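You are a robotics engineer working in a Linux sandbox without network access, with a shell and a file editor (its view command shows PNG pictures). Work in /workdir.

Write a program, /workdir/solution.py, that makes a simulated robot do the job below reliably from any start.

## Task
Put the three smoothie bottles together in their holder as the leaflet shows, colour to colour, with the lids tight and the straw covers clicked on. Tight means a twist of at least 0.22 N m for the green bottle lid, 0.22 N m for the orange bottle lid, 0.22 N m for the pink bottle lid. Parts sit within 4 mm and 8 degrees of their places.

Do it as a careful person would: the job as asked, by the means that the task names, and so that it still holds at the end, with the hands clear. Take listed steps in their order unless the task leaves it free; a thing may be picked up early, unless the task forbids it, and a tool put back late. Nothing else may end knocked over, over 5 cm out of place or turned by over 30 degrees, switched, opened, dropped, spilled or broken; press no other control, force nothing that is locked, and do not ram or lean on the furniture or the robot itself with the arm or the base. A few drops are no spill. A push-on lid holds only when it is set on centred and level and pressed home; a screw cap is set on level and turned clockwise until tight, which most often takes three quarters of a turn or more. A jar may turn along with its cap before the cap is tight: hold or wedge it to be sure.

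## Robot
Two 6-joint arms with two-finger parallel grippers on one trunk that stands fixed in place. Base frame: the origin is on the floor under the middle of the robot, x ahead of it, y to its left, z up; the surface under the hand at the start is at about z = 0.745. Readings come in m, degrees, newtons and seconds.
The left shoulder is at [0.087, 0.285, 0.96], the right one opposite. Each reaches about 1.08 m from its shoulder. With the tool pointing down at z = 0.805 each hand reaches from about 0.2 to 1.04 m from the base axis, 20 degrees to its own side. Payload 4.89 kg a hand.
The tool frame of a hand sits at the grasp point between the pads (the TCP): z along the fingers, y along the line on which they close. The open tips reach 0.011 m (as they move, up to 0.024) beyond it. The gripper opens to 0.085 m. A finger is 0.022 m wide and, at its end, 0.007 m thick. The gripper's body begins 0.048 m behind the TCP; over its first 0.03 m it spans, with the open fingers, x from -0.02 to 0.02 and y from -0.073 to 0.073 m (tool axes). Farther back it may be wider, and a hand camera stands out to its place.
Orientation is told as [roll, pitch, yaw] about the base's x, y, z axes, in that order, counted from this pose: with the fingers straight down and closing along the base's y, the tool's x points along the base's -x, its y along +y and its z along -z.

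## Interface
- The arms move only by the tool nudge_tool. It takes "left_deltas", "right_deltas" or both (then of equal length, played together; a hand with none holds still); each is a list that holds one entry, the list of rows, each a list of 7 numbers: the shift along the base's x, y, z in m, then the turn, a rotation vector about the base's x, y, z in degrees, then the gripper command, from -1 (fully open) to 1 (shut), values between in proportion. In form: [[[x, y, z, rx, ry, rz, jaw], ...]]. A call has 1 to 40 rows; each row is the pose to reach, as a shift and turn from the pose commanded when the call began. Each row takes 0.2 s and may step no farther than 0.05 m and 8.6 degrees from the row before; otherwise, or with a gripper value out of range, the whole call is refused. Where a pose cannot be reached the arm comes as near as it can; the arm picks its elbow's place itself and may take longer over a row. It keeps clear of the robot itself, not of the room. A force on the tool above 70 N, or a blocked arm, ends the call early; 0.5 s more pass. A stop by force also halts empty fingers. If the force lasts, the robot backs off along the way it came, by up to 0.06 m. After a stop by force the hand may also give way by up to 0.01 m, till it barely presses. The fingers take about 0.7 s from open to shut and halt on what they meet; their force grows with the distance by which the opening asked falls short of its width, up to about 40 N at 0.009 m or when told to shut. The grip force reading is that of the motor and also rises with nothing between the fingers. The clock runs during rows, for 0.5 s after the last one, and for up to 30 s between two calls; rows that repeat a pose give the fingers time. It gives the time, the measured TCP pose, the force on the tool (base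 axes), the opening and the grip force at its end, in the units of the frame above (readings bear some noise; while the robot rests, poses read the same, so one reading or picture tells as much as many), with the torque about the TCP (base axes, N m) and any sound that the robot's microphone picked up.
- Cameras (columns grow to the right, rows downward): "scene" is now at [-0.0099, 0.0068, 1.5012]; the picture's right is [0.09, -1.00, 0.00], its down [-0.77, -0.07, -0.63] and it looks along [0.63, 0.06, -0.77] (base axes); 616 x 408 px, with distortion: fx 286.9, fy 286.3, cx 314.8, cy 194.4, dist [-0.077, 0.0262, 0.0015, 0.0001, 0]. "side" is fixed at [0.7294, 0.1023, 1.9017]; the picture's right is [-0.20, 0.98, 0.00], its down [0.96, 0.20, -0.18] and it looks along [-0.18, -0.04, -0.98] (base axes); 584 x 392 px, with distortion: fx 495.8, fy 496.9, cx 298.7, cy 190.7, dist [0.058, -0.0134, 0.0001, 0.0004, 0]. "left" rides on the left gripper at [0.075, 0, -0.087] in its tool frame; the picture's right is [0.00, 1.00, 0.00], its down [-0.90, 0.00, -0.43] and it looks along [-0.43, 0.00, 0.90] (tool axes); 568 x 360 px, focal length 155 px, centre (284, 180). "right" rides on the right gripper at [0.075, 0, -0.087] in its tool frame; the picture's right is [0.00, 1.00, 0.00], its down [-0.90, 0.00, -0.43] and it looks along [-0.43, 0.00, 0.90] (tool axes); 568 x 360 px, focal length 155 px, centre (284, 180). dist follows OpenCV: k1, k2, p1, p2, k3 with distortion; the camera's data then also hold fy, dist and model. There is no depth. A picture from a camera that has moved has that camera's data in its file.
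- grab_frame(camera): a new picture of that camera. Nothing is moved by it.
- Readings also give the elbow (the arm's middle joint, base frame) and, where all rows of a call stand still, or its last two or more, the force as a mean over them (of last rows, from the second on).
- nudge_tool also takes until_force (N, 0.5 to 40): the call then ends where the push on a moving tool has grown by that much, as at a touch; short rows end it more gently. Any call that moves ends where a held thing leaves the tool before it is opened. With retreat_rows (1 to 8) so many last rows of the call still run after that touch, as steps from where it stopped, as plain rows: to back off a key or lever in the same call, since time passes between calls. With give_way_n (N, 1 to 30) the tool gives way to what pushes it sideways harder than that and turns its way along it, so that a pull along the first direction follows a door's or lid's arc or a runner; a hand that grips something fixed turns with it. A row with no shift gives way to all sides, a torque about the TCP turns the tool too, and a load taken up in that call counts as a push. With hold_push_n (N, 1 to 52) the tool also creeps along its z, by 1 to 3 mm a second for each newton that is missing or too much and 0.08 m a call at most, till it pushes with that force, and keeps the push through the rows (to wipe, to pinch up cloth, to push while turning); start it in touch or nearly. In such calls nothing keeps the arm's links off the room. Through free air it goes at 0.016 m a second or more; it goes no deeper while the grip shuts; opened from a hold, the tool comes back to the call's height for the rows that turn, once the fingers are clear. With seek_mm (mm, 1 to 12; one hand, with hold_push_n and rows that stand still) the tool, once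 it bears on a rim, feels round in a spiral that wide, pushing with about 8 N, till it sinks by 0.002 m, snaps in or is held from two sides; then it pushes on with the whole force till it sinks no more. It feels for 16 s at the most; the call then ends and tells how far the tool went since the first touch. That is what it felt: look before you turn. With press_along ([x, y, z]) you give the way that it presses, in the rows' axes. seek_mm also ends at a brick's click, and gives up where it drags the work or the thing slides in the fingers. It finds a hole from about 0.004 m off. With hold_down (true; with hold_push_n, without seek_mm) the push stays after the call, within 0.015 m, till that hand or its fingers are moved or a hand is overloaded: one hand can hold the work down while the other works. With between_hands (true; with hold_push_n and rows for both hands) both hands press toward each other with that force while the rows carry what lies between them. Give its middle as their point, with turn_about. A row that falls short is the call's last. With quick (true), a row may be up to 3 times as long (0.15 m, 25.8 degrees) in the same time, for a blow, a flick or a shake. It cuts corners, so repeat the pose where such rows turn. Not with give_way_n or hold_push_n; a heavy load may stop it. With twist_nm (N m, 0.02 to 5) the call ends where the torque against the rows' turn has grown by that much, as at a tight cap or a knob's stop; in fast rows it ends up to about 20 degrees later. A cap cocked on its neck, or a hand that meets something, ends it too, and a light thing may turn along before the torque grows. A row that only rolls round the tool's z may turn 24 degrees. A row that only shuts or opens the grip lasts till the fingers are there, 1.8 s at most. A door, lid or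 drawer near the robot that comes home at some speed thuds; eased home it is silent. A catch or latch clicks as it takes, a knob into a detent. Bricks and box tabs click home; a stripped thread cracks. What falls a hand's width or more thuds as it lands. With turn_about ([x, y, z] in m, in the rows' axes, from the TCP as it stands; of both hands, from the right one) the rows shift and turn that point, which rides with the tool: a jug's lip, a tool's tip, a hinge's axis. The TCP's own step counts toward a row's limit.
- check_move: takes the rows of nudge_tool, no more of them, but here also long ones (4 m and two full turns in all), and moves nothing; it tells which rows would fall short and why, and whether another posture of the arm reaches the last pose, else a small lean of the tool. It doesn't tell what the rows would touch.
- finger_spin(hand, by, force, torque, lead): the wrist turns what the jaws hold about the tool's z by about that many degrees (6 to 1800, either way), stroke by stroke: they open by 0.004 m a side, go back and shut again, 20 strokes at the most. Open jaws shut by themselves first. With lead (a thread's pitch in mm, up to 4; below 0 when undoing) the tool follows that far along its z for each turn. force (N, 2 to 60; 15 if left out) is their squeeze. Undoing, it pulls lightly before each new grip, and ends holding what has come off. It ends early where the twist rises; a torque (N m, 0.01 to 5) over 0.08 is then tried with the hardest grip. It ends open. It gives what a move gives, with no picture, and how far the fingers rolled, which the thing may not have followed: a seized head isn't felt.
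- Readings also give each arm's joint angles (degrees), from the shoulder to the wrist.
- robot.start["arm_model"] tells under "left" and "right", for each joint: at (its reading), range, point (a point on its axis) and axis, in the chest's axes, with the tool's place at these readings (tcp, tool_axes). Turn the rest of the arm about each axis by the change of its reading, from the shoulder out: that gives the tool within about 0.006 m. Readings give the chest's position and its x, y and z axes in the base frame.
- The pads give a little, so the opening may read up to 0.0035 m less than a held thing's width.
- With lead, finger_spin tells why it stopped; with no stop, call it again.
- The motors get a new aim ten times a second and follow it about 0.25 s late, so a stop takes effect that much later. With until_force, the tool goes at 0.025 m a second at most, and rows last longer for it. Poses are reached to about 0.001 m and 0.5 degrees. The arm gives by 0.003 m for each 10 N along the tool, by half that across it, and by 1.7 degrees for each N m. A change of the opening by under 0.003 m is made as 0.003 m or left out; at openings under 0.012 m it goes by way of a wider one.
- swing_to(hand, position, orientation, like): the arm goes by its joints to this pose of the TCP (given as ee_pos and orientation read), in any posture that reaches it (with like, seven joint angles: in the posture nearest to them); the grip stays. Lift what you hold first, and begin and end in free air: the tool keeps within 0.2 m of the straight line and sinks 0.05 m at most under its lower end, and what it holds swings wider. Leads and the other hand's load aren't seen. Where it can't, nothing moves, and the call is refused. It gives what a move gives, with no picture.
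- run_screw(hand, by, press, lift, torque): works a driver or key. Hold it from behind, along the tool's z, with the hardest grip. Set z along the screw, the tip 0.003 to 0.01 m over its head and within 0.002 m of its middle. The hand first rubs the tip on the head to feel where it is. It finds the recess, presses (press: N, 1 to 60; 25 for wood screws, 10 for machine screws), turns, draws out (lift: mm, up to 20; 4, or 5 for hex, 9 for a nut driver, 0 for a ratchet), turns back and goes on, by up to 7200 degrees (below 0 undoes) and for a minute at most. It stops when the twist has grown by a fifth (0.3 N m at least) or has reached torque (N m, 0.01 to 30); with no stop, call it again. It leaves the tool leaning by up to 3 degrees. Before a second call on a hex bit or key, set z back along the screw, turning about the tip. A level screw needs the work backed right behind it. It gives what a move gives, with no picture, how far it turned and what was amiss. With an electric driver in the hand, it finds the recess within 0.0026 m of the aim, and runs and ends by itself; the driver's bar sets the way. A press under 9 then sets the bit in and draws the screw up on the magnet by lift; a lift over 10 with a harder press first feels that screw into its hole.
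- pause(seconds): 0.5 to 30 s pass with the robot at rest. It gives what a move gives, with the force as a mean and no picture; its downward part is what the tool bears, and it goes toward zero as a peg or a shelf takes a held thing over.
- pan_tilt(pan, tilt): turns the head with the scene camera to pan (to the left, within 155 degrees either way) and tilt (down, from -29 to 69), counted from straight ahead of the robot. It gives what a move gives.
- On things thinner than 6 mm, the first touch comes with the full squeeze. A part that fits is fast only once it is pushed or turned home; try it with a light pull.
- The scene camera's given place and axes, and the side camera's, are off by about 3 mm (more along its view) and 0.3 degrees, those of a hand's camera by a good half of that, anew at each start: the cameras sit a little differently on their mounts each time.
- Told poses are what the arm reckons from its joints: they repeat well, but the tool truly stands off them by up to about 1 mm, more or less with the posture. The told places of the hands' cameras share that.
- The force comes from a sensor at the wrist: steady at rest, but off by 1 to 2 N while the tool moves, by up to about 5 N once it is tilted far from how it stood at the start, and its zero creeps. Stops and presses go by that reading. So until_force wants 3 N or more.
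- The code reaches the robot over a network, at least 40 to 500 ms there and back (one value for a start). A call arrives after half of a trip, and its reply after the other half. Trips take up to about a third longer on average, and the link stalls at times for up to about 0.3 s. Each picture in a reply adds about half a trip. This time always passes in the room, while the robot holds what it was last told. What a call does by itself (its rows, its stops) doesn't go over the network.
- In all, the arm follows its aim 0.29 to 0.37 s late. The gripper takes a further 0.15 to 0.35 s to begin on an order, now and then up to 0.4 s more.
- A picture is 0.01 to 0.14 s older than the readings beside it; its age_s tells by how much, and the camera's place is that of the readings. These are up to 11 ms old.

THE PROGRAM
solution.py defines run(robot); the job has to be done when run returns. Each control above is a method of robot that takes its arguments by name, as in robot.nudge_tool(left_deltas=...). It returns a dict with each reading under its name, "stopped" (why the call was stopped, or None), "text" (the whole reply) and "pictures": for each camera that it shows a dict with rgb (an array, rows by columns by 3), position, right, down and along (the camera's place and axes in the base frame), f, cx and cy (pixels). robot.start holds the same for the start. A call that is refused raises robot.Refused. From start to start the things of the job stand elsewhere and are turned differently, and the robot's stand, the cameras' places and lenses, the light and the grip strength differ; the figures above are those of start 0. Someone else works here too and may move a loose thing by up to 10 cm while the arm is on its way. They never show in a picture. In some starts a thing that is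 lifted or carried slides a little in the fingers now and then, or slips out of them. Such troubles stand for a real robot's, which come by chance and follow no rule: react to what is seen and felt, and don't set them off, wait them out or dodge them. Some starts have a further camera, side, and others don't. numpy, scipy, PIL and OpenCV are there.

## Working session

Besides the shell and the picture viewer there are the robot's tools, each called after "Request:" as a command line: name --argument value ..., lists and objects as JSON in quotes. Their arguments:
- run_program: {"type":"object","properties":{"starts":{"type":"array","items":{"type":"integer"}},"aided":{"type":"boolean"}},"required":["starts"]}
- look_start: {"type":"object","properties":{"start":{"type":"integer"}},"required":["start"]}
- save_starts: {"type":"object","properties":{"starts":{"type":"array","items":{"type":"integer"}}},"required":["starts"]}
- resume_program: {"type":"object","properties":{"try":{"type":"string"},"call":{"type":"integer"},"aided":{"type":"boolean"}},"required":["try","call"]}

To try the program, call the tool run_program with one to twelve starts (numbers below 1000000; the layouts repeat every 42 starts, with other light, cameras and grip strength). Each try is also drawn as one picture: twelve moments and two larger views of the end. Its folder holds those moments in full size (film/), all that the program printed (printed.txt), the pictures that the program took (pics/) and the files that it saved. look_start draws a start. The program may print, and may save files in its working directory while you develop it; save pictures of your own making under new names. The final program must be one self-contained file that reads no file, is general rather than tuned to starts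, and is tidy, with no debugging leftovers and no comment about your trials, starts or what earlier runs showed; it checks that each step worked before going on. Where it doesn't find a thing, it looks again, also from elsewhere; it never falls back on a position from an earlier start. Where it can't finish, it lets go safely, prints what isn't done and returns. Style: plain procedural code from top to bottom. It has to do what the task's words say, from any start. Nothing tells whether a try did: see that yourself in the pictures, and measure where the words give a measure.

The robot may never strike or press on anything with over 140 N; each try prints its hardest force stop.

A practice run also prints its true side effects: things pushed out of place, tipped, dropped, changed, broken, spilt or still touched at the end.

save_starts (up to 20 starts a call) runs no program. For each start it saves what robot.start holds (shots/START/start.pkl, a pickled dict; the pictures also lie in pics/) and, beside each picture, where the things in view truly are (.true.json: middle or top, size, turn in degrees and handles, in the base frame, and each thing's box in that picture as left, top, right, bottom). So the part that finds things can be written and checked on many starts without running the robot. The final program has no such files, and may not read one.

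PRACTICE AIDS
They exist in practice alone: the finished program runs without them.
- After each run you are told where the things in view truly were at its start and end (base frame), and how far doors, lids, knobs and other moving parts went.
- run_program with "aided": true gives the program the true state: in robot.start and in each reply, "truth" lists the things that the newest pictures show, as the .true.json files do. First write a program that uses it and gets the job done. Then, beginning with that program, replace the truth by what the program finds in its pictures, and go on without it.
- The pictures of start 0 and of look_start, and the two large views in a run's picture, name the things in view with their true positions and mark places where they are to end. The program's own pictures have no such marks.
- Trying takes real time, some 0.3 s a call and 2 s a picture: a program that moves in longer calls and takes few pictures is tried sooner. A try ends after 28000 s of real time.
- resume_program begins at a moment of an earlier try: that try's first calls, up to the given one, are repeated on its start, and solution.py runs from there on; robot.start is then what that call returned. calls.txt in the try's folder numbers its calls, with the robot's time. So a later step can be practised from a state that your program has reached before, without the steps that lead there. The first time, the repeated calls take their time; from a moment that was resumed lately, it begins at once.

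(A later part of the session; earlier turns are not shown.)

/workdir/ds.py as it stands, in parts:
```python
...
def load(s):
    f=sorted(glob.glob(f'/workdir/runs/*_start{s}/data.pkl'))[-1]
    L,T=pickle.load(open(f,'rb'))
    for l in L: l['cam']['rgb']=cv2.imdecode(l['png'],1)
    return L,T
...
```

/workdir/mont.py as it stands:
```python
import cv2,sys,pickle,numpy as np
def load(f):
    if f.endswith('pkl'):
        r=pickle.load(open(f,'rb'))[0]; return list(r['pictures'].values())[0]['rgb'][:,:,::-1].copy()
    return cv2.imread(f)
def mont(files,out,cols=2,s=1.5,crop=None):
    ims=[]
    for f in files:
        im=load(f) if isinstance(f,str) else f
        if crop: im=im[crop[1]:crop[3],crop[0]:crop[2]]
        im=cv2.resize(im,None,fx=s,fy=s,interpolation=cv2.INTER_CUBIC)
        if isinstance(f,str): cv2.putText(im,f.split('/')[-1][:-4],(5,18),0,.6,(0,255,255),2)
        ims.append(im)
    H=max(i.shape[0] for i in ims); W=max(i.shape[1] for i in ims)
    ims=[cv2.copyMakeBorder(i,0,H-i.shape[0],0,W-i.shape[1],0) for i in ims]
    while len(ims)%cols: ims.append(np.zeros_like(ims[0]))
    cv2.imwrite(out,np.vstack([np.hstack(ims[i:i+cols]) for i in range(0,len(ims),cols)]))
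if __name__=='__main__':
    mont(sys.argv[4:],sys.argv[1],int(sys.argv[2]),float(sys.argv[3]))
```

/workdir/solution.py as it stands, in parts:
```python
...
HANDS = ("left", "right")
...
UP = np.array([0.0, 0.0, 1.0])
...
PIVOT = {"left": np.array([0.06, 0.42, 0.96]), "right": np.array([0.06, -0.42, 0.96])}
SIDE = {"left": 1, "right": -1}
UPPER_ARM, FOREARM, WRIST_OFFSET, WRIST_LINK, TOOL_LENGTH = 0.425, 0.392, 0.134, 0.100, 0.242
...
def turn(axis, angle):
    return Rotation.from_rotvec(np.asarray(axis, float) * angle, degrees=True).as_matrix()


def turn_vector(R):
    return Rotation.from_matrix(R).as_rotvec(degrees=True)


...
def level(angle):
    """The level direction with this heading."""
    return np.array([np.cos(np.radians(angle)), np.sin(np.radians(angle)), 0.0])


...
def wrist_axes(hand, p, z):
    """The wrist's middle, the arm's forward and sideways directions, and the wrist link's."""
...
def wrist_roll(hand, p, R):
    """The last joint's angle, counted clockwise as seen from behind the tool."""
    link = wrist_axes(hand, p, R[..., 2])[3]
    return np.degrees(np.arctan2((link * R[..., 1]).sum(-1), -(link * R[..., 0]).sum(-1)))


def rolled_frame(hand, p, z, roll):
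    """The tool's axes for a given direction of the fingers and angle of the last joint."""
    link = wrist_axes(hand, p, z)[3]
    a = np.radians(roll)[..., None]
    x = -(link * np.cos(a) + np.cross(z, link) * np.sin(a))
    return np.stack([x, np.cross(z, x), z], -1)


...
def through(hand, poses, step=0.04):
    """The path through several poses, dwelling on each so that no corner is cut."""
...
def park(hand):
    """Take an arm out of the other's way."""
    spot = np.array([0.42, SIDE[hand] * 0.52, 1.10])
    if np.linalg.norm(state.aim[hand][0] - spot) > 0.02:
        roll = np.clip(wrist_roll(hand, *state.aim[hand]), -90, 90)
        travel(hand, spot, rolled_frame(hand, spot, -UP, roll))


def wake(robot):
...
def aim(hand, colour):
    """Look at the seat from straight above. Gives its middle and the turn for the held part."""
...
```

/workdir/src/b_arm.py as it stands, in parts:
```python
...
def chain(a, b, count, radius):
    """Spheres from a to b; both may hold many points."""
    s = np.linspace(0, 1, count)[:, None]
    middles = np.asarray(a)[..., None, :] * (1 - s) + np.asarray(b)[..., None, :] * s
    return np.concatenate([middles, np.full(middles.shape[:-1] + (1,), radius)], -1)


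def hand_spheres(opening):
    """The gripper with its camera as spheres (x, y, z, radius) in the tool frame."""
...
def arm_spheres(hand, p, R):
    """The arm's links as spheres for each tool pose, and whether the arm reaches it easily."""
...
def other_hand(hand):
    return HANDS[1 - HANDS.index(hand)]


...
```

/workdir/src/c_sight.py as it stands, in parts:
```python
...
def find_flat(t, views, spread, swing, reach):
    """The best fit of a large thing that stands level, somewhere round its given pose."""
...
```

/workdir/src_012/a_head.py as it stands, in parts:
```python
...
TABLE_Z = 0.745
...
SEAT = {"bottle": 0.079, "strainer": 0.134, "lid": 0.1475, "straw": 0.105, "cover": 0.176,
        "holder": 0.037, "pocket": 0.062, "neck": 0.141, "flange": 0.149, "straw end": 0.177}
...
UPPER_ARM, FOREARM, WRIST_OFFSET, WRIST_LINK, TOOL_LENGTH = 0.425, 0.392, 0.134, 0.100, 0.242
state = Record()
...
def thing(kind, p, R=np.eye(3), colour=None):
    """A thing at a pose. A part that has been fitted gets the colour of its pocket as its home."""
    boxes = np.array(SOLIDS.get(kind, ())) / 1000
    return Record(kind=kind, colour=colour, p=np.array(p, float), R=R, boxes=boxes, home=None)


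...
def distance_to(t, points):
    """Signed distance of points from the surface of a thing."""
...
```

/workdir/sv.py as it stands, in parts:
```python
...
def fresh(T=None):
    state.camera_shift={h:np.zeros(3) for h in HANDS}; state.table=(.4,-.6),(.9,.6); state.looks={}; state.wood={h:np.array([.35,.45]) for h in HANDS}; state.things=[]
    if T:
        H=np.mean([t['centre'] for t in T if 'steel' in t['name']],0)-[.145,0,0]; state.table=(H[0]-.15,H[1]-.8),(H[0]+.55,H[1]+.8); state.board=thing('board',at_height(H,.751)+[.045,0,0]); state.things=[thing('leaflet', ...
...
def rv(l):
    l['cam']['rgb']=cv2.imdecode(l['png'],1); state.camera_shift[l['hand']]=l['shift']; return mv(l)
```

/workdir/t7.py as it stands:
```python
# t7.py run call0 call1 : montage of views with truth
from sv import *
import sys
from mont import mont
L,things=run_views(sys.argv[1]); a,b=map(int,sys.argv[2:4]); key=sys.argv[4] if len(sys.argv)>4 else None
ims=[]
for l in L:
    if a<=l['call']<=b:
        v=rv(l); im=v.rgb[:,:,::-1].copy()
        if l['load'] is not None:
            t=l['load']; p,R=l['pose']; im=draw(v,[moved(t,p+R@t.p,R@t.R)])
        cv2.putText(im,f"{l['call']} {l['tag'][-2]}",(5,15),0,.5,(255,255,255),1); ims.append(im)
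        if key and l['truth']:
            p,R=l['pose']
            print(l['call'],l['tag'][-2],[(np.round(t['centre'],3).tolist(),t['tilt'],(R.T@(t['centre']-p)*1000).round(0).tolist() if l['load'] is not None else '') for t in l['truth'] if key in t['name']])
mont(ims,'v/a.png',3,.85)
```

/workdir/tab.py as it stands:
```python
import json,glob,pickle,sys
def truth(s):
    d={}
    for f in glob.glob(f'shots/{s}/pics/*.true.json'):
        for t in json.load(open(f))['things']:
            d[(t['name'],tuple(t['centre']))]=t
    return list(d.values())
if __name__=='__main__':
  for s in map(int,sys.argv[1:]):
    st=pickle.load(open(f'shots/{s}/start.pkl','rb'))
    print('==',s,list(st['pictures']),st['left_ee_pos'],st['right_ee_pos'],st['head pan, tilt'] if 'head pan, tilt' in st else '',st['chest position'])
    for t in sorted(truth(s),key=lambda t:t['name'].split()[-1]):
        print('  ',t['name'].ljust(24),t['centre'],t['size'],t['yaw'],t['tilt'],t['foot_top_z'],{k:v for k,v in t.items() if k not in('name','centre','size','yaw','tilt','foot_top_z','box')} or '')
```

```bash
cd /workdir; python -c "
import pickle,numpy as np
s=pickle.load(open('shots/11/start.pkl','rb'))
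for j in s['arm_model']['left']['joints'] if 'joints' in s['arm_model']['left'] else s['arm_model']['left'].items(): print(j)
"; cat t_ik.py | head -40; cat t6.py; cat ds.py; python tab.py 11; python tab.py 17; python tab.py 21
```

```text
('at', [5.45, -3.59, 0.0, 103.27, 99.61, 90.01, 5.46])
('range', [[-170.0, 170.0], [-95.0, 112.0], [0.0, 0.0], [2.0, 164.0], [-66.0, 273.0], [-170.0, 170.0], [-175.0, 175.0]])
('point', [[0.06, 0.42, 0.0], [0.0469, 0.2826, 0.0], [0.0469, 0.2826, 0.0], [0.0328, 0.4156, 0.4242], [0.4175, 0.3789, 0.3583], [0.4054, 0.2525, 0.3583], [0.5049, 0.243, 0.2581]])
('axis', [[0.0, 0.0, -1.0], [0.0949, 0.9955, 0.0], [0.0, 0.0, 0.0], [0.0949, 0.9955, 0.0], [-0.0949, -0.9955, 0.0], [0.9955, -0.0949, -0.0012], [0.0012, -0.0003, 1.0]])
('slides', [False, False, False, False, False, False, False])
('tcp', [0.5047, 0.243, 0.1161])
('tool_axes', [[-1.0, -0.0003, 0.0012], [-0.0003, 1.0, 0.0003], [-0.0012, 0.0003, -1.0]])
exec(open('src/a_head.py').read()+open('src/b_arm.py').read())
import pickle,glob
for f in sorted(glob.glob('runs/005_start0/*.pkl'))[:12:2]+glob.glob('runs/007_start5/side0.pkl'):
    state.reply=pickle.load(open(f,'rb'))[1]
    for h in HANDS:
        p,R=tool_pose(h); s,e=arm_spheres(h,p,R); r=wrist_roll(h,p,R)
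        print(h,e,round(float(r),1),reading(h,'joint angles')[6],s[-1,:3].round(3),reading(h,'elbow'),np.abs(rolled_frame(h,p,R[:,2],r)-R).max().round(4))
# offline planner test on all layouts, random headings: t6.py seed starts...
import os; os.environ['OMP_NUM_THREADS']='1'; os.environ['OPENBLAS_NUM_THREADS']='1'
import sys,time,collections; from tab import truth
for n in ('a_head','b_arm','c_sight','d_look','e_work'): exec(compile(open(f'/workdir/src/{n}.py').read(),n,'exec'))
def note(*a):
    if a[0] in('SETBACK','hemmed in'): out.append(' '.join(map(str,a[:-2] if a[0]=='SETBACK' else a)))
def kind_of(n): return 'cover' if 'cover' in n else 'lid' if 'lid' in n else 'bottle' if 'smoothie' in n else 'strainer' if 'insert' in n else 'straw' if 'steel' in n else None
def follow(hand,path,**k): state.aim[hand]=path[0][-1],path[1][-1]; return False
def tool_pose(hand): return state.aim[hand]
def take_view(hand): return 1
def rise(hand,h): state.aim[hand]=state.aim[hand][0]+h*UP,state.aim[hand][1]
def set_jaws(hand,o): state.jaw[hand]=o
def reading(hand,n): return state.load[hand].width if state.load[hand] else 0
def study(hand,t): return bool(views_round(hand,t))
def take(hand,t,g):
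    roomy=clearance(hand,stretch(hand,(g.hover+.1*UP,g.R),(g.hover,g.R),.01),FULL_OPEN)>.008 and way_to(hand,g.hover,g.R)
    state.jaw[hand]=FULL_OPEN if roomy else g.opening; travel(hand,g.hover,g.R); forget(t); state.load[hand]=g.load; state.jaw[hand]=0; state.aim[hand]=g.p+(.07 if t.kind=='straw' else .02)*UP,g.R
def set_down(hand,p,R):
    travel(hand,p+.025*UP,R); state.aim[hand]=p,R; w=state.load[hand].width; t=let_go(hand); b=believed(t); t.p,t.R=b.p,b.R; steps[t.uid]+='S' if tilt(t)<8 else 'R' if w==WIDTH[t.kind] else 'E'
def aim(hand,colour):
    l=state.load[hand]; R=seat_turn(hand,l,colour); pt=at_height(seated(l.kind,colour).p,TABLE_Z+ENTRY[l.kind]); travel(hand,*overhead_pose(hand,pt,R@l.R.T)); return pt,R
def lower_in(hand,pt,R):
    l=state.load[hand]; travel(hand,*holding_pose(l,pt+(HEIGHT[l.kind]/2+.023)*UP,R)); state.aim[hand]=holding_pose(l,at_height(pt,TABLE_Z+SEAT[l.kind]),R)
def finish(hand,colour,m,turned=0): t=let_go(hand); mark_fitted(t,colour); steps[t.uid]+='F'
def search_again(*a): raise Setback('search')
seed=int(sys.argv[1]); C=collections.Counter()
for s in map(int,sys.argv[2:]):
    rng=np.random.default_rng(s+100*seed); T=truth(s); H=at_height(np.mean([t['centre'] for t in T if 'steel' in t['name']],0)-[.145,0,0],0)
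    state.aim={h:(np.array([.42,SIDE[h]*.52,1.1]),TOOL_DOWN) for h in HANDS}; state.load={h:None for h in HANDS}; state.jaw={h:FULL_OPEN for h in HANDS}
    state.holder=thing('holder',H+[0,0,.782]); state.board=thing('board',H+[.045,0,.751]); state.lost=False; state.strictness=1; state.reply={'stopped':None}
    base=[thing("mount", (0.02, 0, 0.78)),state.holder,state.board,thing('stand',H+[.145,0,.7795]),thing("wall", H+(0,-0.88, 1)),thing("wall", H+(0.70,0,1), turn(UP, 90))]
    parts=[]; steps=collections.defaultdict(str)
    for t in T:
        k=kind_of(t['name'])
        if not k: continue
        c=t['name'].split()[0]; c=c if c in COLOURS else None
        best=None
        for i in range(60):
            o=thing(k,t['centre'],turn(UP,t['yaw'] if t['tilt']==0 else rng.uniform(0,360))@turn((0,1,0),t['tilt']),c)
            P=surface_points(o)@o.R.T+o.p; pen=min(distance_to(b,P).min() for b in base+parts) if k!='straw' else 0
            if best is None or pen>best[0]: best=pen,o
            if pen>-.001: break
        best[1].uid=f"{k} {c} {(best[1].p-H).round(3)[:2]} tilt {t['tilt']}"; parts.append(best[1])
    lf=[t for t in T if 'leaflet' in t['name']]
    for i in range(200):
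        L=thing('leaflet',lf[0]['centre'],turn(UP,lf[0]['yaw']+90)) if lf else thing('leaflet',H+[rng.uniform(.33,.37),rng.uniform(-.1,.1),.8775],turn(UP,rng.uniform(-6,6)))
        if min(distance_to(L,surface_points(o)@o.R.T+o.p).min() for o in parts)>.012: break
    state.things=base+[L]+parts; t0=time.time(); out=[]; uids=[p.uid for p in parts]
    trouble=dict.fromkeys(product(KINDS,COLOURS),0)
    for kind in KINDS: make_room(kind); assemble(kind,trouble)
    for u in uids: C[u.split()[0]+' '+steps[u]]+=1
    odd=[u+' '+steps[u] for u in uids if steps[u] not in('F','SF','RSF','ESF')]
    if odd or out or len(uids)<15: print(s,len(uids),'H',H[:2].round(2),odd,dict(collections.Counter(out)),'%.0fs'%(time.time()-t0),flush=True)
print(sorted(C.items()))
import pickle,cv2,numpy as np,glob
def load(s):
    f=sorted(glob.glob(f'/workdir/runs/*_start{s}/data.pkl'))[-1]
    L,T=pickle.load(open(f,'rb'))
    for l in L: l['cam']['rgb']=cv2.imdecode(l['png'],1)
    return L,T
def starts(): return sorted({int(f.split('_start')[1].split('/')[0]) for f in glob.glob('/workdir/runs/*/data.pkl')})
== 11 ['scene', 'right', 'left', 'side'] [0.5048, 0.243, 1.076] [0.6289, -0.2583, 1.035] [-1.4, 55.6] [0.0, -0.0, 0.9601]
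   cork board               [0.506, -0.03, 0.773] [0.76, 0.32, 0.057] -90.0 0 [0.745, 0.802] 
   green smoothie bottle    [0.577, 0.083, 0.819] [0.054, 0.054, 0.124] 153.0 0 [0.757, 0.881] 
   orange smoothie bottle   [0.481, 0.329, 0.819] [0.054, 0.054, 0.124] -114.0 0 [0.757, 0.881] 
   pink smoothie bottle     [0.619, 0.19, 0.819] [0.054, 0.054, 0.124] 143.0 0 [0.757, 0.881] 
   green straw cover        [0.551, -0.367, 0.771] [0.027, 0.027, 0.044] 109.0 90 [0.751, 0.79] 
   orange straw cover       [0.53, -0.084, 0.771] [0.027, 0.027, 0.044] 82.0 90 [0.751, 0.79] 
   pink straw cover         [0.662, -0.27, 0.77] [0.027, 0.027, 0.044] 121.0 89 [0.753, 0.787] 
   strainer insert          [0.498, 0.201, 0.772] [0.042, 0.042, 0.03] -30.0 0 [0.757, 0.787] 
   strainer insert          [0.325, 0.208, 0.76] [0.042, 0.042, 0.03] -53.0 0 [0.745, 0.775] 
   strainer insert          [0.358, 0.341, 0.772] [0.042, 0.042, 0.03] 109.0 0 [0.757, 0.787] 
   green bottle lid         [0.457, -0.452, 0.763] [0.052, 0.052, 0.036] -13.0 0 [0.745, 0.781] 
   orange bottle lid        [0.326, -0.301, 0.77] [0.052, 0.052, 0.036] 155.0 17 [0.743, 0.797] 
   pink bottle lid          [0.352, -0.099, 0.775] [0.052, 0.052, 0.036] -79.0 0 [0.757, 0.793] 
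   steel straw              [0.606, 0.025, 0.841] [0.008, 0.008, 0.168] -90.0 0 [0.757, 0.925] 
   steel straw              [0.606, -0.03, 0.841] [0.008, 0.008, 0.168] -90.0 0 [0.757, 0.925] 
   steel straw              [0.606, -0.085, 0.841] [0.008, 0.008, 0.168] -90.0 0 [0.757, 0.925] 
== 17 ['scene', 'right', 'left', 'side'] [0.5831, 0.2912, 1.0183] [0.5503, -0.1055, 1.014] [-1.9, 57.6] [-0.0001, -0.0, 0.9599]
   green smoothie bottle    [0.513, 0.17, 0.819] [0.054, 0.054, 0.124] 98.0 0 [0.757, 0.881] 
   orange smoothie bottle   [0.405, 0.306, 0.819] [0.054, 0.054, 0.124] 67.0 0 [0.757, 0.881] 
   pink smoothie bottle     [0.716, 0.264, 0.772] [0.054, 0.054, 0.124] -107.0 90 [0.745, 0.799] 
   green straw cover        [0.4, -0.348, 0.77] [0.027, 0.027, 0.044] 36.0 90 [0.757, 0.784] 
   orange straw cover       [0.315, -0.033, 0.77] [0.027, 0.027, 0.044] 12.0 90 [0.757, 0.784] 
   pink straw cover         [0.65, -0.25, 0.759] [0.027, 0.027, 0.044] -56.0 90 [0.741, 0.776] 
   bottle holder            [0.411, 0.02, 0.784] [0.32, 0.08, 0.054] -90.0 0 [0.757, 0.81] 
   strainer insert          [0.462, 0.398, 0.772] [0.042, 0.042, 0.03] -142.0 0 [0.757, 0.787] 
   strainer insert          [0.554, 0.277, 0.772] [0.042, 0.042, 0.03] 13.0 0 [0.757, 0.787] 
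   strainer insert          [0.278, 0.361, 0.766] [0.042, 0.042, 0.03] -33.0 28 [0.738, 0.793] 
   green bottle lid         [0.571, -0.352, 0.775] [0.052, 0.052, 0.036] 73.0 0 [0.757, 0.793] 
   orange bottle lid        [0.298, -0.111, 0.775] [0.052, 0.052, 0.036] 98.0 0 [0.757, 0.793] 
   pink bottle lid          [0.461, -0.215, 0.775] [0.052, 0.052, 0.036] -90.0 0 [0.757, 0.793] 
   steel straw              [0.556, 0.075, 0.841] [0.008, 0.008, 0.168] -90.0 0 [0.757, 0.925] 
   steel straw              [0.556, 0.02, 0.841] [0.008, 0.008, 0.168] -90.0 0 [0.757, 0.925] 
   steel straw              [0.556, -0.035, 0.841] [0.008, 0.008, 0.168] -90.0 0 [0.757, 0.925] 
== 21 ['scene', 'right', 'left', 'side'] [0.5523, 0.2835, 1.037] [0.5888, -0.1985, 1.0358] [4.6, 51.5] [-0.0001, 0.0001, 0.9601]
   green smoothie bottle    [0.647, 0.084, 0.819] [0.054, 0.054, 0.124] 90.0 0 [0.757, 0.881] 
   orange smoothie bottle   [0.603, 0.217, 0.819] [0.054, 0.054, 0.124] 68.0 0 [0.757, 0.881] 
   pink smoothie bottle     [0.658, 0.348, 0.819] [0.054, 0.054, 0.124] -146.0 0 [0.757, 0.881] 
   green straw cover        [0.491, -0.376, 0.771] [0.027, 0.027, 0.044] 149.0 90 [0.755, 0.786] 
   orange straw cover       [0.591, -0.069, 0.771] [0.027, 0.027, 0.044] 172.0 90 [0.751, 0.79] 
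   pink straw cover         [0.707, -0.237, 0.77] [0.027, 0.027, 0.044] -26.0 89 [0.753, 0.787] 
   bottle holder            [0.511, -0.03, 0.784] [0.32, 0.08, 0.054] -90.0 0 [0.757, 0.81] 
   strainer insert          [0.496, 0.195, 0.772] [0.042, 0.042, 0.03] -90.0 0 [0.757, 0.787] 
   strainer insert          [0.423, 0.194, 0.772] [0.042, 0.042, 0.03] 64.0 0 [0.757, 0.787] 
   strainer insert          [0.439, 0.38, 0.764] [0.042, 0.042, 0.03] -1.0 79 [0.736, 0.792] 
   green bottle lid         [0.588, -0.346, 0.775] [0.052, 0.052, 0.036] -62.0 0 [0.757, 0.793] 
   orange bottle lid        [0.403, -0.233, 0.775] [0.052, 0.052, 0.036] -131.0 0 [0.757, 0.793] 
   pink bottle lid          [0.559, -0.247, 0.775] [0.052, 0.052, 0.036] 31.0 0 [0.757, 0.793] 
   steel straw              [0.656, 0.025, 0.841] [0.008, 0.008, 0.168] -90.0 0 [0.757, 0.925] 
   steel straw              [0.656, -0.03, 0.841] [0.008, 0.008, 0.168] -90.0 0 [0.757, 0.925] 
   steel straw              [0.656, -0.085, 0.841] [0.008, 0.008, 0.168] -90.0 0 [0.757, 0.925] 
```

```bash
cd /workdir; sed -n 325,350p runs/015_start11/calls.txt | cut -c1-220; ls runs/015_start11 runs/015_start11/film; python t7.py 015_start21 0 20
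```

```text
325 575.7 s nudge_tool
326 575.8 s grab_frame
327 580.8 s nudge_tool
328 587.4 s nudge_tool
329 587.5 s grab_frame
330 591.0 s nudge_tool
331 591.1 s grab_frame
332 594.6 s nudge_tool
333 594.8 s grab_frame
334 596.7 s nudge_tool
335 602.1 s nudge_tool
336 604.9 s nudge_tool
337 605.0 s grab_frame
338 607.9 s nudge_tool
339 608.0 s grab_frame
340 612.0 s nudge_tool
341 612.0 s grab_frame
342 615.5 s nudge_tool
343 615.7 s grab_frame
344 620.3 s nudge_tool
345 625.8 s nudge_tool
346 625.9 s grab_frame
347 627.5 s nudge_tool
348 628.5 s nudge_tool
349 629.5 s nudge_tool
350 630.5 s nudge_tool
runs/015_start11:
calls.txt
film
film.png
log.txt
pics
printed.txt
solution.py
states.pkl
views.pkl

runs/015_start11/film:
00_0s.png
01_25s.png
02_82s.png
03_112s.png
04_142s.png
05_179s.png
06_223s.png
07_278s.png
08_346s.png
09_431s.png
10_542s.png
11_657s.png
```

View /workdir/v/a.png

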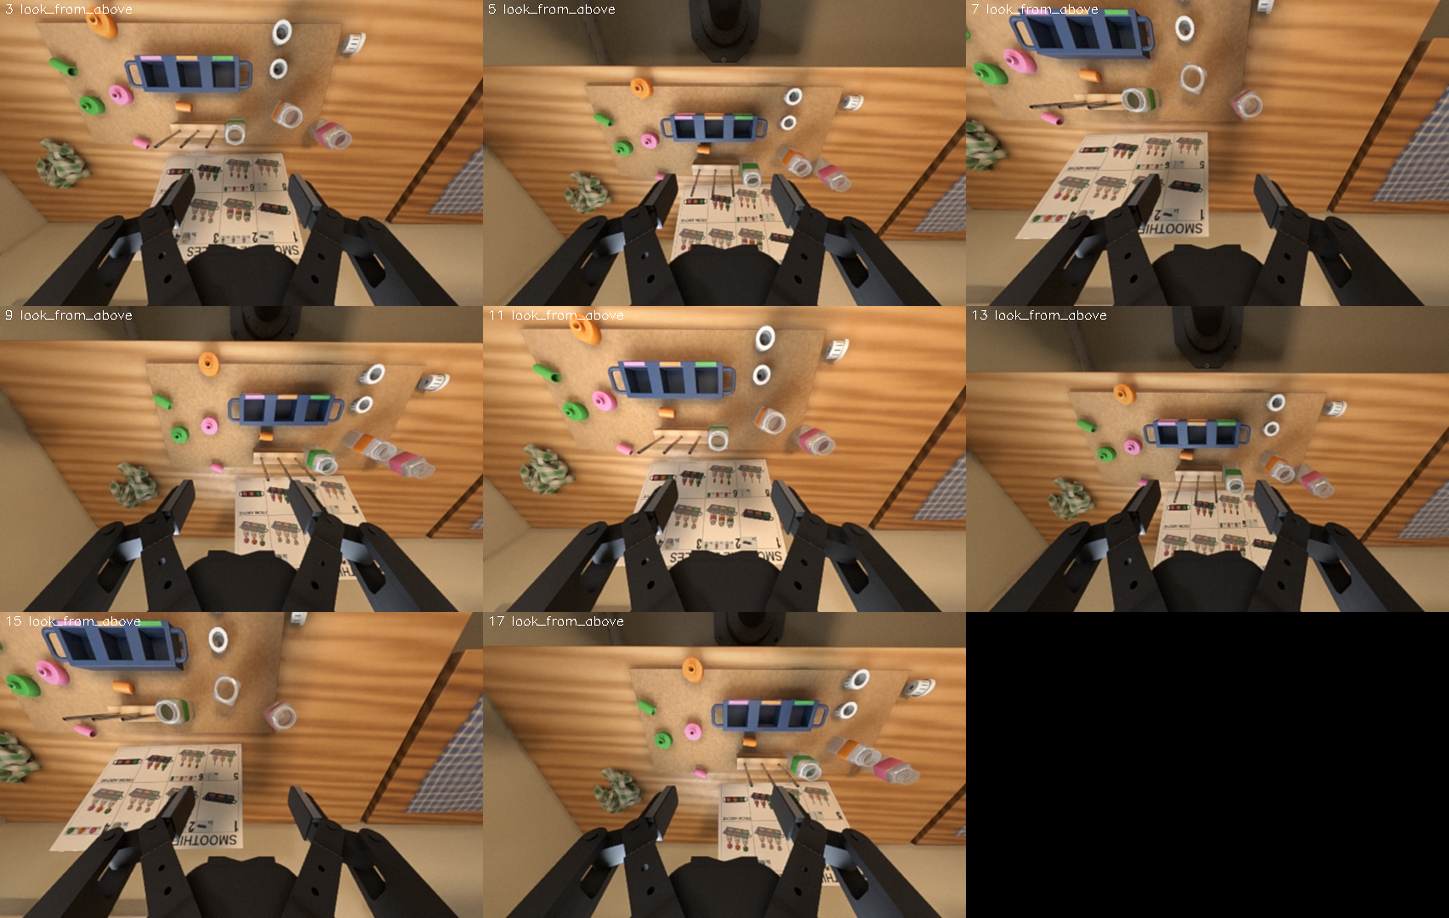

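View /workdir/runs/015_start11/film/11_657s.png

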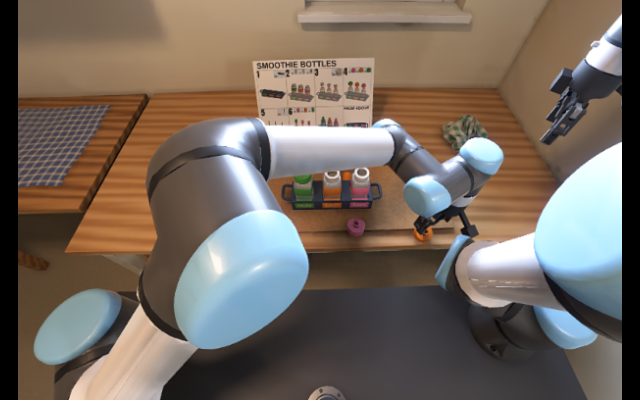

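```bash
cd /workdir; cat > t23.py <<'E'
from sv import *
import sys,glob
for d in sorted(glob.glob('runs/01[2-5]_start*')):
    d=d[5:]
    try: L,things=pickle.load(open(f'runs/{d}/views.pkl','rb'))
    except Exception: continue
    fresh(); V=[]
    guess=thing("holder", (0.55, 0, TABLE_Z + SEAT["holder"]), colour=("pocket",) * 3)
    out=[]
    for l in [l for l in L if 'find_holder' in l['tag']][:4]:
        V.append(rv(l)); h=find_flat(guess,V,(0.25,0.3,0),12,.02)
        T=[t for t in l['truth'] if 'holder' in t['name']]
        out.append((round(h.share,2),((h.p-T[0]['centre'])[:2]*1000).round(0).tolist() if T else h.p.round(3).tolist()))
    print(d,out,state.wood['left'].round(2))
E
python t23.py
```

```text
012_start0 [(np.float64(0.53), [3.0, 2.0])] [0.42 0.48]
012_start18 [(np.float64(0.71), [0.413, 0.022, 0.782])] [0.39 0.51]
012_start2 [(np.float64(0.7), [-0.0, -1.0])] [0.26 0.34]
012_start20 [(np.float64(0.64), [0.458, 0.02, 0.782])] [0.29 0.35]
012_start3 [(np.float64(0.56), [0.405, 0.068, 0.782])] [0.37 0.5 ]
012_start31 [(np.float64(0.66), [4.0, -4.0])] [0.32 0.39]
012_start34 [(np.float64(0.66), [0.458, 0.068, 0.782])] [0.28 0.35]
012_start8 [(np.float64(0.56), [0.46, 0.07, 0.782])] [0.38 0.48]
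014_start14 [(np.float64(0.68), [0.0, -0.0])] [0.35 0.5 ]
014_start22 [(np.float64(0.79), [0.411, 0.072, 0.782])] [0.24 0.35]
014_start27 [(np.float64(0.68), [0.462, -0.08, 0.782])] [0.35 0.4 ]
014_start5 [(np.float64(0.71), [0.457, -0.029, 0.782])] [0.36 0.41]
014_start9 [(np.float64(0.61), [0.463, 0.02, 0.782])] [0.39 0.48]
015_start1 [(np.float64(0.36), [8.0, 2.0]), (np.float64(0.64), [-1.0, 1.0])] [0.32 0.4 ]
015_start10 [(np.float64(0.73), [0.409, 0.019, 0.782])] [0.41 0.52]
015_start11 [(np.float64(0.7), [0.462, -0.029, 0.782])] [0.42 0.51]
015_start12 [(np.float64(0.62), [1.0, -1.0])] [0.37 0.51]
015_start13 [(np.float64(0.67), [0.0, -1.0])] [0.34 0.37]
015_start15 [(np.float64(0.6), [-2.0, 1.0])] [0.38 0.49]
015_start17 [(np.float64(0.72), [0.411, 0.018, 0.782])] [0.36 0.47]
015_start19 [(np.float64(0.54), [2.0, -1.0])] [0.42 0.48]
015_start21 [(np.float64(0.31), [0.511, -0.115, 0.782]), (np.float64(0.31), [-0.0, -85.0]), (np.float64(0.31), [0.51, -0.115, 0.782]), (np.float64(0.31), [-1.0, -85.0])] [0.32 0.44]
015_start4 [(np.float64(0.61), [0.463, 0.071, 0.782])] [0.29 0.36]
015_start6 [(np.float64(0.72), [-0.0, -2.0])] [0.32 0.38]
015_start7 [(np.float64(0.63), [-1.0, 1.0])] [0.38 0.45]
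```

```bash
cd /workdir
cat > src/dev_reach.py <<'E'
import pickle
def run(robot):
    wake(robot); state.things=[thing("mount", (0.02, 0, 0.78))]
    for h in HANDS: park(h)
    rng=np.random.default_rng(int(robot.start['left_ee_pos'][0]*1e4)); out=[]
    for i in range(700):
        hand=HANDS[i%2]; own=i%4<2
        while True:
            y=rng.uniform(.05,.62) if own else rng.uniform(-.6,-.1)
            p=np.array([rng.uniform(.18,.42) if own else rng.uniform(.2,.6),SIDE[hand]*y,rng.uniform(.77,1.1)])
            z=turn(level(rng.uniform(0,360)),rng.choice([0,0,rng.uniform(0,60)]))@-UP
            R=rolled_frame(hand,p,z,np.array(rng.uniform(-165,165)))
            wrist,ahead,across,link=wrist_axes(hand,p,z); d=wrist-WRIST_LINK*link-PIVOT[hand]; dist=np.hypot(d@ahead,d[2])
            if (not own or dist<.22) and .11<dist<.8 and d@ahead>0: break
        p0,R0=state.aim[hand]; via=np.array([.55,SIDE[hand]*(y if own else 0.),max(p[2],1.0)])
        P,Rs=through(hand,[(p0,R0),(via,rolled_frame(hand,via,-UP,wrist_roll(hand,p,R))),(p,R)])
        idx=np.unique(np.append(np.arange(len(P)-1,-1,-max(2,len(P)//30+1)),len(P)-1))
        rows=np.column_stack([P[idx]-p0,turn_vector(Rs[idx]@R0.T),-np.ones(len(idx))]).tolist()
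        try: text=robot.check_move(**{f'{hand}_deltas':[rows]})['text']
        except robot.Refused as e: text='REFUSED '+str(e)
        out.append(dict(hand=hand,own=own,P=P[idx],R=Rs[idx],text=text,aim=dict(state.aim)))
    pickle.dump(out,open('reach.pkl','wb')); print(out[0]['text'][:300])
E
cp solution.py solution_015.py; python build.py a_head b_arm dev_reach; cat build.py
```

```text
import sys
# usage: build.py file1 file2 ... (in src/, without .py) -> solution.py
parts=[open(f'src/{n}.py').read().strip('\n') for n in sys.argv[1:]]
open('solution.py','w').write('\n\n\n'.join(parts)+'\n')
compile(open('solution.py').read(),'solution.py','exec')
```

Request:
run_program --starts '[11,17]' --aided true

```text
start 11: the program ran to its end; ended at 87 s after 702 calls; force stops 0; side effects: none; picture: runs/016_start11/film.png
truly, at the start (base frame, m): green smoothie bottle middle [0.577, 0.083, 0.819], turned 153.0 degrees; strainer insert middle [0.498, 0.201, 0.772], turned -30.0 degrees; steel straw middle [0.606, 0.025, 0.841], turned -90.0 degrees; orange smoothie bottle middle [0.481, 0.329, 0.819], turned -114.0 degrees; strainer insert middle [0.325, 0.208, 0.76], turned -53.0 degrees; steel straw middle [0.606, -0.03, 0.841], turned -90.0 degrees; pink smoothie bottle middle [0.619, 0.19, 0.819], turned 143.0 degrees; strainer insert middle [0.358, 0.341, 0.772], turned 109.0 degrees; steel straw middle [0.606, -0.085, 0.841], turned -90.0 degrees; green bottle lid middle [0.457, -0.452, 0.763], turned -13.0 degrees; green straw cover middle [0.551, -0.367, 0.771], turned 109.0 degrees; orange bottle lid middle [0.326, -0.301, 0.77], turned 155.0 degrees; orange straw cover middle [0.53, -0.084, 0.771], turned 82.0 degrees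; pink bottle lid middle [0.352, -0.099, 0.775], turned -79.0 degrees; pink straw cover middle [0.662, -0.27, 0.77], turned 121.0 degrees; cork board middle [0.506, -0.03, 0.773], turned -90.0 degrees
truly, at the end (base frame, m): green smoothie bottle middle [0.577, 0.083, 0.819], turned 153.0 degrees; strainer insert middle [0.498, 0.201, 0.772], turned -30.0 degrees; steel straw middle [0.606, 0.025, 0.841], turned -90.0 degrees; orange smoothie bottle middle [0.481, 0.329, 0.819], turned -114.0 degrees; strainer insert middle [0.325, 0.208, 0.76], turned -53.0 degrees; steel straw middle [0.606, -0.03, 0.841], turned -90.0 degrees; pink smoothie bottle middle [0.619, 0.19, 0.819], turned 143.0 degrees; strainer insert middle [0.358, 0.341, 0.772], turned 109.0 degrees; steel straw middle [0.606, -0.085, 0.841], turned -90.0 degrees; green bottle lid middle [0.457, -0.452, 0.763], turned -13.0 degrees; green straw cover middle [0.551, -0.367, 0.771], turned 109.0 degrees; orange bottle lid middle [0.326, -0.301, 0.77], turned 155.0 degrees; orange straw cover middle [0.53, -0.084, 0.771], turned 82.0 degrees; pink bottle lid middle [0.352, -0.099, 0.775], turned -79.0 degrees; pink straw cover middle [0.662, -0.27, 0.77], turned 121.0 degrees
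left hand would fall short: row 11, 12 (row 11: the arm would meet the robot's body; short by 0.036 m and 9.0 degrees; no clear posture reaches the last pose from here; it does with the tool turned by [-17.0, 23.0, -8.0] degrees about the base axes)

start 17: the program ran to its end; ended at 343 s after 702 calls; force stops 0; side effects: none; picture: runs/016_start17/film.png
truly, at the start (base frame, m): green smoothie bottle middle [0.513, 0.17, 0.819], turned 98.0 degrees; strainer insert middle [0.462, 0.398, 0.772], turned -142.0 degrees; steel straw middle [0.556, 0.075, 0.841], turned -90.0 degrees; orange smoothie bottle middle [0.405, 0.306, 0.819], turned 67.0 degrees; strainer insert middle [0.554, 0.277, 0.772], turned 13.0 degrees; steel straw middle [0.556, 0.02, 0.841], turned -90.0 degrees; pink smoothie bottle middle [0.716, 0.264, 0.772], turned -107.0 degrees; strainer insert middle [0.278, 0.361, 0.766], turned -33.0 degrees; steel straw middle [0.556, -0.035, 0.841], turned -90.0 degrees; green bottle lid middle [0.571, -0.352, 0.775], turned 73.0 degrees; green straw cover middle [0.4, -0.348, 0.77], turned 36.0 degrees; orange bottle lid middle [0.298, -0.111, 0.775], turned 98.0 degrees; orange straw cover middle [0.315, -0.033, 0.77], turned 12.0 degrees; pink bottle lid middle [0.461, -0.215, 0.775], turned -90.0 degrees; pink straw cover middle [0.65, -0.25, 0.759], turned -56.0 degrees; bottle holder middle [0.411, 0.02, 0.784], turned -90.0 degrees
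truly, at the end (base frame, m): green smoothie bottle middle [0.513, 0.17, 0.819], turned 98.0 degrees; strainer insert middle [0.462, 0.398, 0.772], turned -142.0 degrees; steel straw middle [0.556, 0.075, 0.841], turned -90.0 degrees; orange smoothie bottle middle [0.405, 0.306, 0.819], turned 67.0 degrees; strainer insert middle [0.554, 0.277, 0.772], turned 13.0 degrees; steel straw middle [0.556, 0.02, 0.841], turned -90.0 degrees; pink smoothie bottle middle [0.716, 0.264, 0.772], turned -107.0 degrees; strainer insert middle [0.278, 0.361, 0.766], turned -33.0 degrees; steel straw middle [0.556, -0.035, 0.841], turned -90.0 degrees; green bottle lid middle [0.571, -0.352, 0.775], turned 73.0 degrees; green straw cover middle [0.4, -0.348, 0.77], turned 36.0 degrees; orange bottle lid middle [0.298, -0.111, 0.775], turned 98.0 degrees; orange straw cover middle [0.315, -0.033, 0.77], turned 12.0 degrees; pink bottle lid middle [0.461, -0.215, 0.775], turned -90.0 degrees; pink straw cover middle [0.65, -0.25, 0.759], turned -56.0 degrees; green towel middle [0.711, -0.518, 0.766], its own corners [[0.751, -0.607, 0.746], [0.676, -0.605, 0.749], [0.621, -0.576, 0.748], [0.749, -0.442, 0.747]], 21% lying open
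left hand would fall short: row 13, 14 (row 13: the arm would meet the robot's body; short by 0.008 m and 1.0 degrees; no clear posture reaches the last pose from here; it does with the tool turned by [7.0, 10.0, -9.0] degrees about the base axes)
```

```bash
cd /workdir; cp solution_015.py solution.py; cat > t24.py <<'E'
import os; os.environ['OMP_NUM_THREADS']='1'
import pickle,re,collections
for n in ('a_head','b_arm'): exec(compile(open(f'/workdir/src/{n}.py').read(),n,'exec'))
D=[o for s in (11,17) for o in pickle.load(open(f'runs/016_start{s}/reach.pkl','rb'))]
C=collections.Counter(); S=[]
for o in D:
    m=re.search(r'row (\d+): ([^;]*);',o['text'])
    first=int(m.group(1))-1 if m else len(o['P']); why=m.group(2) if m else 'ok' if 'short' not in o['text'] else o['text'][:80]
    C[o['own'],why]+=1
    for i in range(min(first+1,len(o['P']))): S.append((o['hand'],o['P'][i],o['R'][i],why if i==first else 'ok',o['aim'],o['text']))
for k,v in sorted(C.items()): print(k,v)
print([o['text'] for o in D if 'short' not in o['text']][:2])
pickle.dump(S,open('v/reach_samples.pkl','wb'))
E
python t24.py
```

```text
(False, 'joint 6 at its end (1 is at the shoulder)') 157
(False, 'ok') 465
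(False, 'the arm would meet the other arm') 77
(False, "the arm would meet the robot's body") 1
(True, 'joint 6 at its end (1 is at the shoulder)') 47
(True, 'ok') 415
(True, "the arm would meet the robot's body") 238
['every row is in reach', 'every row is in reach']
```

```bash
cd /workdir; cat > t25.py <<'E'
import os; os.environ['OMP_NUM_THREADS']='1'
import pickle,re,collections
for n in ('a_head','b_arm'): exec(compile(open(f'/workdir/src/{n}.py').read(),n,'exec'))
S=pickle.load(open('v/reach_samples.pkl','rb'))
def geo(hand,p,R):
    wrist, ahead, across, link = wrist_axes(hand, p, R[..., 2])
    knuckle = wrist - WRIST_LINK * link; d = knuckle - PIVOT[hand]
    out, rise = (d * ahead).sum(-1), d[..., 2]
    cosine = (out ** 2 + rise ** 2 - UPPER_ARM ** 2 - FOREARM ** 2) / (2 * UPPER_ARM * FOREARM)
    bend = np.arccos(np.clip(cosine, -1, 1))
    lean = np.arctan2(out, rise) - np.arctan2(FOREARM * np.sin(bend), UPPER_ARM + FOREARM * np.cos(bend))
    elbow = PIVOT[hand] + UPPER_ARM * (np.sin(lean)[..., None] * ahead + np.cos(lean)[..., None] * UP)
    flex = np.degrees(lean + bend + np.arctan2(link[..., 2], (link * ahead).sum(-1)))
    off=-SIDE[hand]*across
    upper=np.concatenate([chain(PIVOT[hand]-.16*UP,PIVOT[hand]+.02*UP,6,.065),chain(PIVOT[hand],PIVOT[hand]+.16*off,5,.062),chain(PIVOT[hand]+.138*off,elbow+.138*off,14,.055),chain(elbow,elbow+.16*off,5,.062)])
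    return np.degrees(bend),out,flex,upper,rise
mount=thing("mount", (0.02, 0, 0.78))
rows=[]
for hand,p,R,why,aim,text in S:
    if 'joint' in why: continue
    bend,out,flex,upper,rise=geo(hand,p,R); o=other_hand(hand); ou=geo(o,*aim[o])[3]
    links,easy=arm_spheres(hand,p,R); hs=hand_spheres(.085); hs[:,:3]=hs[:,:3]@R.T+p
    def gap(a,b): return (np.linalg.norm(a[:,None,:3]-b[:,:3],axis=-1)-a[:,None,3]-b[:,3]).min()
    al=np.concatenate([hs,links]); q,Q=aim[o]
    idle=np.concatenate([arm_spheres(o, q, Q)[0], chain(q, q - 0.2 * Q[:, 2], 4, 0.1)])
    rows.append((['ok','other','body'][0 if why=='ok' else 1 if 'other' in why else 2],bend,out,flex,gap(hs,upper),gap(links[:6],upper),gap(al,ou),gap(al,idle),(distance_to(mount,al[:,:3])-al[:,3]).min(),easy,rise,*p))
W=np.array([r[0] for r in rows]); X=np.array([r[1:] for r in rows],float); np.set_printoptions(precision=3,suppress=True,linewidth=200)
names='bend out flex hand-own wrist-own other-upper other-fore mount easy rise x y z'.split(); print(names)
for w in ('ok','other','body'):
    print(w,(W==w).sum()); print(np.percentile(X[W==w],[0,1,10,50,90,99,100],axis=0))
b=X[W=='body']; print(b[np.argsort(b[:,0])][:25])
b=X[W=='other']; print(b[np.argsort(-np.minimum(b[:,5],b[:,6]))][:8])
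pickle.dump((W,X),open('v/wx.pkl','wb'))
E
python t25.py
```

```text
['bend', 'out', 'flex', 'hand-own', 'wrist-own', 'other-upper', 'other-fore', 'mount', 'easy', 'rise', 'x', 'y', 'z']
ok 17100
[[ 23.501   0.002  39.447   0.      0.004  -0.019  -0.1    -0.009   0.     -0.108   0.182  -0.617   0.77 ]
 [ 48.927   0.094  90.499   0.053   0.031   0.047   0.053   0.056   0.      0.066   0.241  -0.588   0.801]
 [ 82.914   0.23   95.296   0.199   0.136   0.25    0.251   0.177   1.      0.17    0.359  -0.483   0.896]
 [111.392   0.334 106.22    0.311   0.235   0.451   0.579   0.357   1.      0.306   0.477   0.      1.025]
 [137.363   0.547 124.269   0.396   0.256   0.5     0.638   0.383   1.      0.368   0.542   0.483   1.086]
 [156.266   0.709 158.166   0.397   0.26    0.519   0.662   0.413   1.      0.379   0.554   0.592   1.097]
 [160.066   0.792 249.41    0.397   0.274   0.613   0.787   0.461   1.      0.382   0.6     0.619   1.1  ]]
other 77
[[ 25.875   0.476  56.87    0.297   0.231  -0.068  -0.05    0.008   1.     -0.073   0.205  -0.555   0.789]
 [ 28.237   0.48   65.545   0.3     0.246  -0.065  -0.012   0.014   1.     -0.002   0.211  -0.489   0.791]
 [ 43.53    0.535  96.921   0.366   0.255  -0.032   0.035   0.034   1.      0.073   0.231  -0.406   0.807]
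 [ 72.61    0.635 116.027   0.394   0.257  -0.008   0.108   0.1     1.      0.162   0.26   -0.212   0.891]
 [ 95.099   0.745 151.648   0.397   0.265   0.007   0.19    0.177   1.      0.246   0.329   0.342   0.993]
 [103.399   0.769 185.53    0.397   0.27    0.059   0.255   0.239   1.      0.309   0.4     0.45    1.058]
 [105.264   0.785 201.699   0.397   0.274   0.138   0.265   0.246   1.      0.315   0.404   0.466   1.058]]
body 239
[[106.746   0.003  68.832  -0.042  -0.028   0.017   0.288  -0.028   0.     -0.115   0.181  -0.615   0.77 ]
 [149.422   0.01   73.627  -0.038  -0.026   0.199   0.328  -0.025   0.     -0.044   0.181  -0.603   0.771]
 [151.363   0.032  94.372  -0.011  -0.014   0.251   0.364   0.018   0.      0.058   0.208  -0.524   0.788]
 [160.014   0.077 122.671   0.039   0.007   0.394   0.521   0.062   0.      0.119   0.25   -0.08    0.845]
 [163.165   0.129 161.897   0.111   0.067   0.477   0.618   0.116   0.      0.189   0.317   0.529   0.915]
 [165.074   0.189 237.481   0.152   0.083   0.554   0.714   0.161   1.      0.213   0.412   0.607   0.943]
 [165.201   0.484 272.659   0.323   0.261   0.59    0.793   0.192   1.      0.216   0.438   0.619   0.976]]
[[106.746   0.484 184.969   0.323   0.261   0.017   0.288  -0.023   1.     -0.066   0.298   0.202   0.782]
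 [149.035   0.055  97.301   0.023   0.079   0.404   0.487   0.126   0.      0.213   0.264   0.398   0.931]
 [149.409   0.052  70.381  -0.005   0.086   0.21    0.354   0.151   0.      0.212   0.317   0.502   0.945]
 [149.443   0.05   96.403   0.01    0.077   0.383   0.466   0.125   0.      0.212   0.261  -0.409   0.93 ]
 [149.498   0.026  89.972  -0.006   0.079   0.436   0.518   0.117   0.      0.216   0.236   0.367   0.934]
 [149.509   0.14   72.763  -0.028   0.085   0.371   0.494   0.062   1.      0.166   0.225  -0.315   0.9  ]
 [149.583   0.045  95.361   0.007   0.077   0.275   0.37    0.116   0.      0.212   0.249  -0.477   0.93 ]
 [149.585   0.032  91.711   0.001   0.078   0.309   0.393   0.116   0.      0.214   0.246   0.445   0.932]
 [149.617   0.058  98.742   0.049   0.076   0.356   0.443   0.131   0.      0.209   0.267  -0.431   0.927]
 [149.915   0.204 137.228   0.11    0.067   0.304   0.521  -0.027   1.      0.065   0.198  -0.23    0.774]
 [149.921   0.051  99.442   0.026   0.074   0.349   0.434   0.118   0.      0.208   0.248  -0.458   0.932]
 [150.016   0.012  86.819  -0.006   0.077   0.194   0.344   0.125   0.      0.213   0.239   0.554   0.939]
 [150.098   0.07   97.288   0.022   0.073   0.306   0.405   0.114   0.      0.201   0.252   0.459   0.911]
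 [150.099   0.063  80.767  -0.02    0.078   0.289   0.389   0.099   0.      0.204   0.257  -0.381   0.907]
 [150.104   0.044  95.476   0.035   0.074   0.247   0.35    0.111   0.      0.209   0.241   0.496   0.927]
 [150.283   0.035  93.223   0.001   0.074   0.243   0.344   0.111   0.      0.209   0.236   0.491   0.927]
 [150.308   0.041  94.995   0.006   0.073   0.424   0.502   0.112   0.      0.208   0.251  -0.381   0.926]
 [150.449   0.204 172.434   0.198   0.065   0.304   0.493   0.099   1.      0.053   0.335   0.21    0.845]
 [150.875   0.019  89.552   0.014   0.071   0.199   0.322   0.106   0.      0.207   0.206  -0.523   0.925]
 [150.907   0.146  98.784   0.017   0.068   0.474   0.618   0.044   1.      0.148   0.186   0.324   0.849]
 [151.037   0.096  78.512  -0.041   0.074   0.393   0.494   0.095   1.      0.183   0.237   0.272   0.901]
 [151.075   0.145  97.285   0.013   0.068   0.427   0.548   0.075   1.      0.147   0.253   0.327   0.854]
 [151.092   0.052  95.315   0.008   0.068   0.437   0.519   0.112   0.      0.2     0.261  -0.337   0.914]
 [151.159   0.033  93.6    -0.002   0.068   0.199   0.328   0.103   0.      0.203   0.2    -0.547   0.921]
 [151.414   0.149  85.752  -0.028   0.069   0.407   0.533   0.068   1.      0.14    0.219   0.335   0.862]]
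[[ 89.013   0.531 112.307   0.397   0.257   0.034   0.179   0.142   1.      0.242   0.233  -0.201   0.96 ]
 [ 47.869   0.721  99.942   0.395   0.256   0.024   0.043   0.108   1.      0.194   0.277  -0.384   0.912]
 [ 60.817   0.634  95.948   0.394   0.255   0.017   0.065   0.209   1.      0.307   0.243  -0.304   1.025]
 [ 66.086   0.608  97.159   0.369   0.255   0.012   0.086   0.216   1.      0.315   0.238  -0.278   1.033]
 [ 85.883   0.592 126.689   0.393   0.259   0.01    0.153   0.061   1.      0.087   0.272  -0.252   0.805]
 [ 45.154   0.718  95.749   0.394   0.255   0.01    0.05    0.135   1.      0.231   0.257   0.386   0.949]
 [ 37.893   0.764 100.91    0.396   0.256   0.007   0.019   0.081   1.      0.119   0.272  -0.428   0.837]
 [ 63.519   0.654 103.556   0.396   0.256   0.006   0.08    0.149   1.      0.234   0.289   0.311   0.952]]
```

```bash
cd /workdir; cat > t26.py <<'E'
import pickle,numpy as np,cv2
W,X=pickle.load(open('v/wx.pkl','rb'))
def plot(ix,iy,rx,ry,name):
    im=np.full((500,650,3),255,np.uint8)
    for w,c in (('ok',(0,160,0)),('body',(0,0,255))):
        for r in X[W==w]:
            cv2.circle(im,(int((r[ix]-rx[0])/(rx[1]-rx[0])*650),int(500-(r[iy]-ry[0])/(ry[1]-ry[0])*500)),2,c,-1)
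    for k in range(11):
        cv2.putText(im,'%.3g'%(rx[0]+k*(rx[1]-rx[0])/10),(k*65,495),0,.4,(0,0,0)); cv2.putText(im,'%.3g'%(ry[0]+k*(ry[1]-ry[0])/10),(0,500-k*50),0,.4,(0,0,0))
    cv2.putText(im,name,(200,15),0,.5,(0,0,0)); return im
cv2.imwrite('v/a.png',np.vstack([np.hstack([plot(0,1,(140,170),(0,.25),'bend/out'),plot(0,2,(140,170),(50,250),'bend/flex')]),np.hstack([plot(1,9,(0,.25),(-.1,.3),'out/rise'),plot(3,4,(-.05,.2),(-.05,.15),'hand-own / wrist-own')])]))
E
python t26.py
```

```text
(no output)
```

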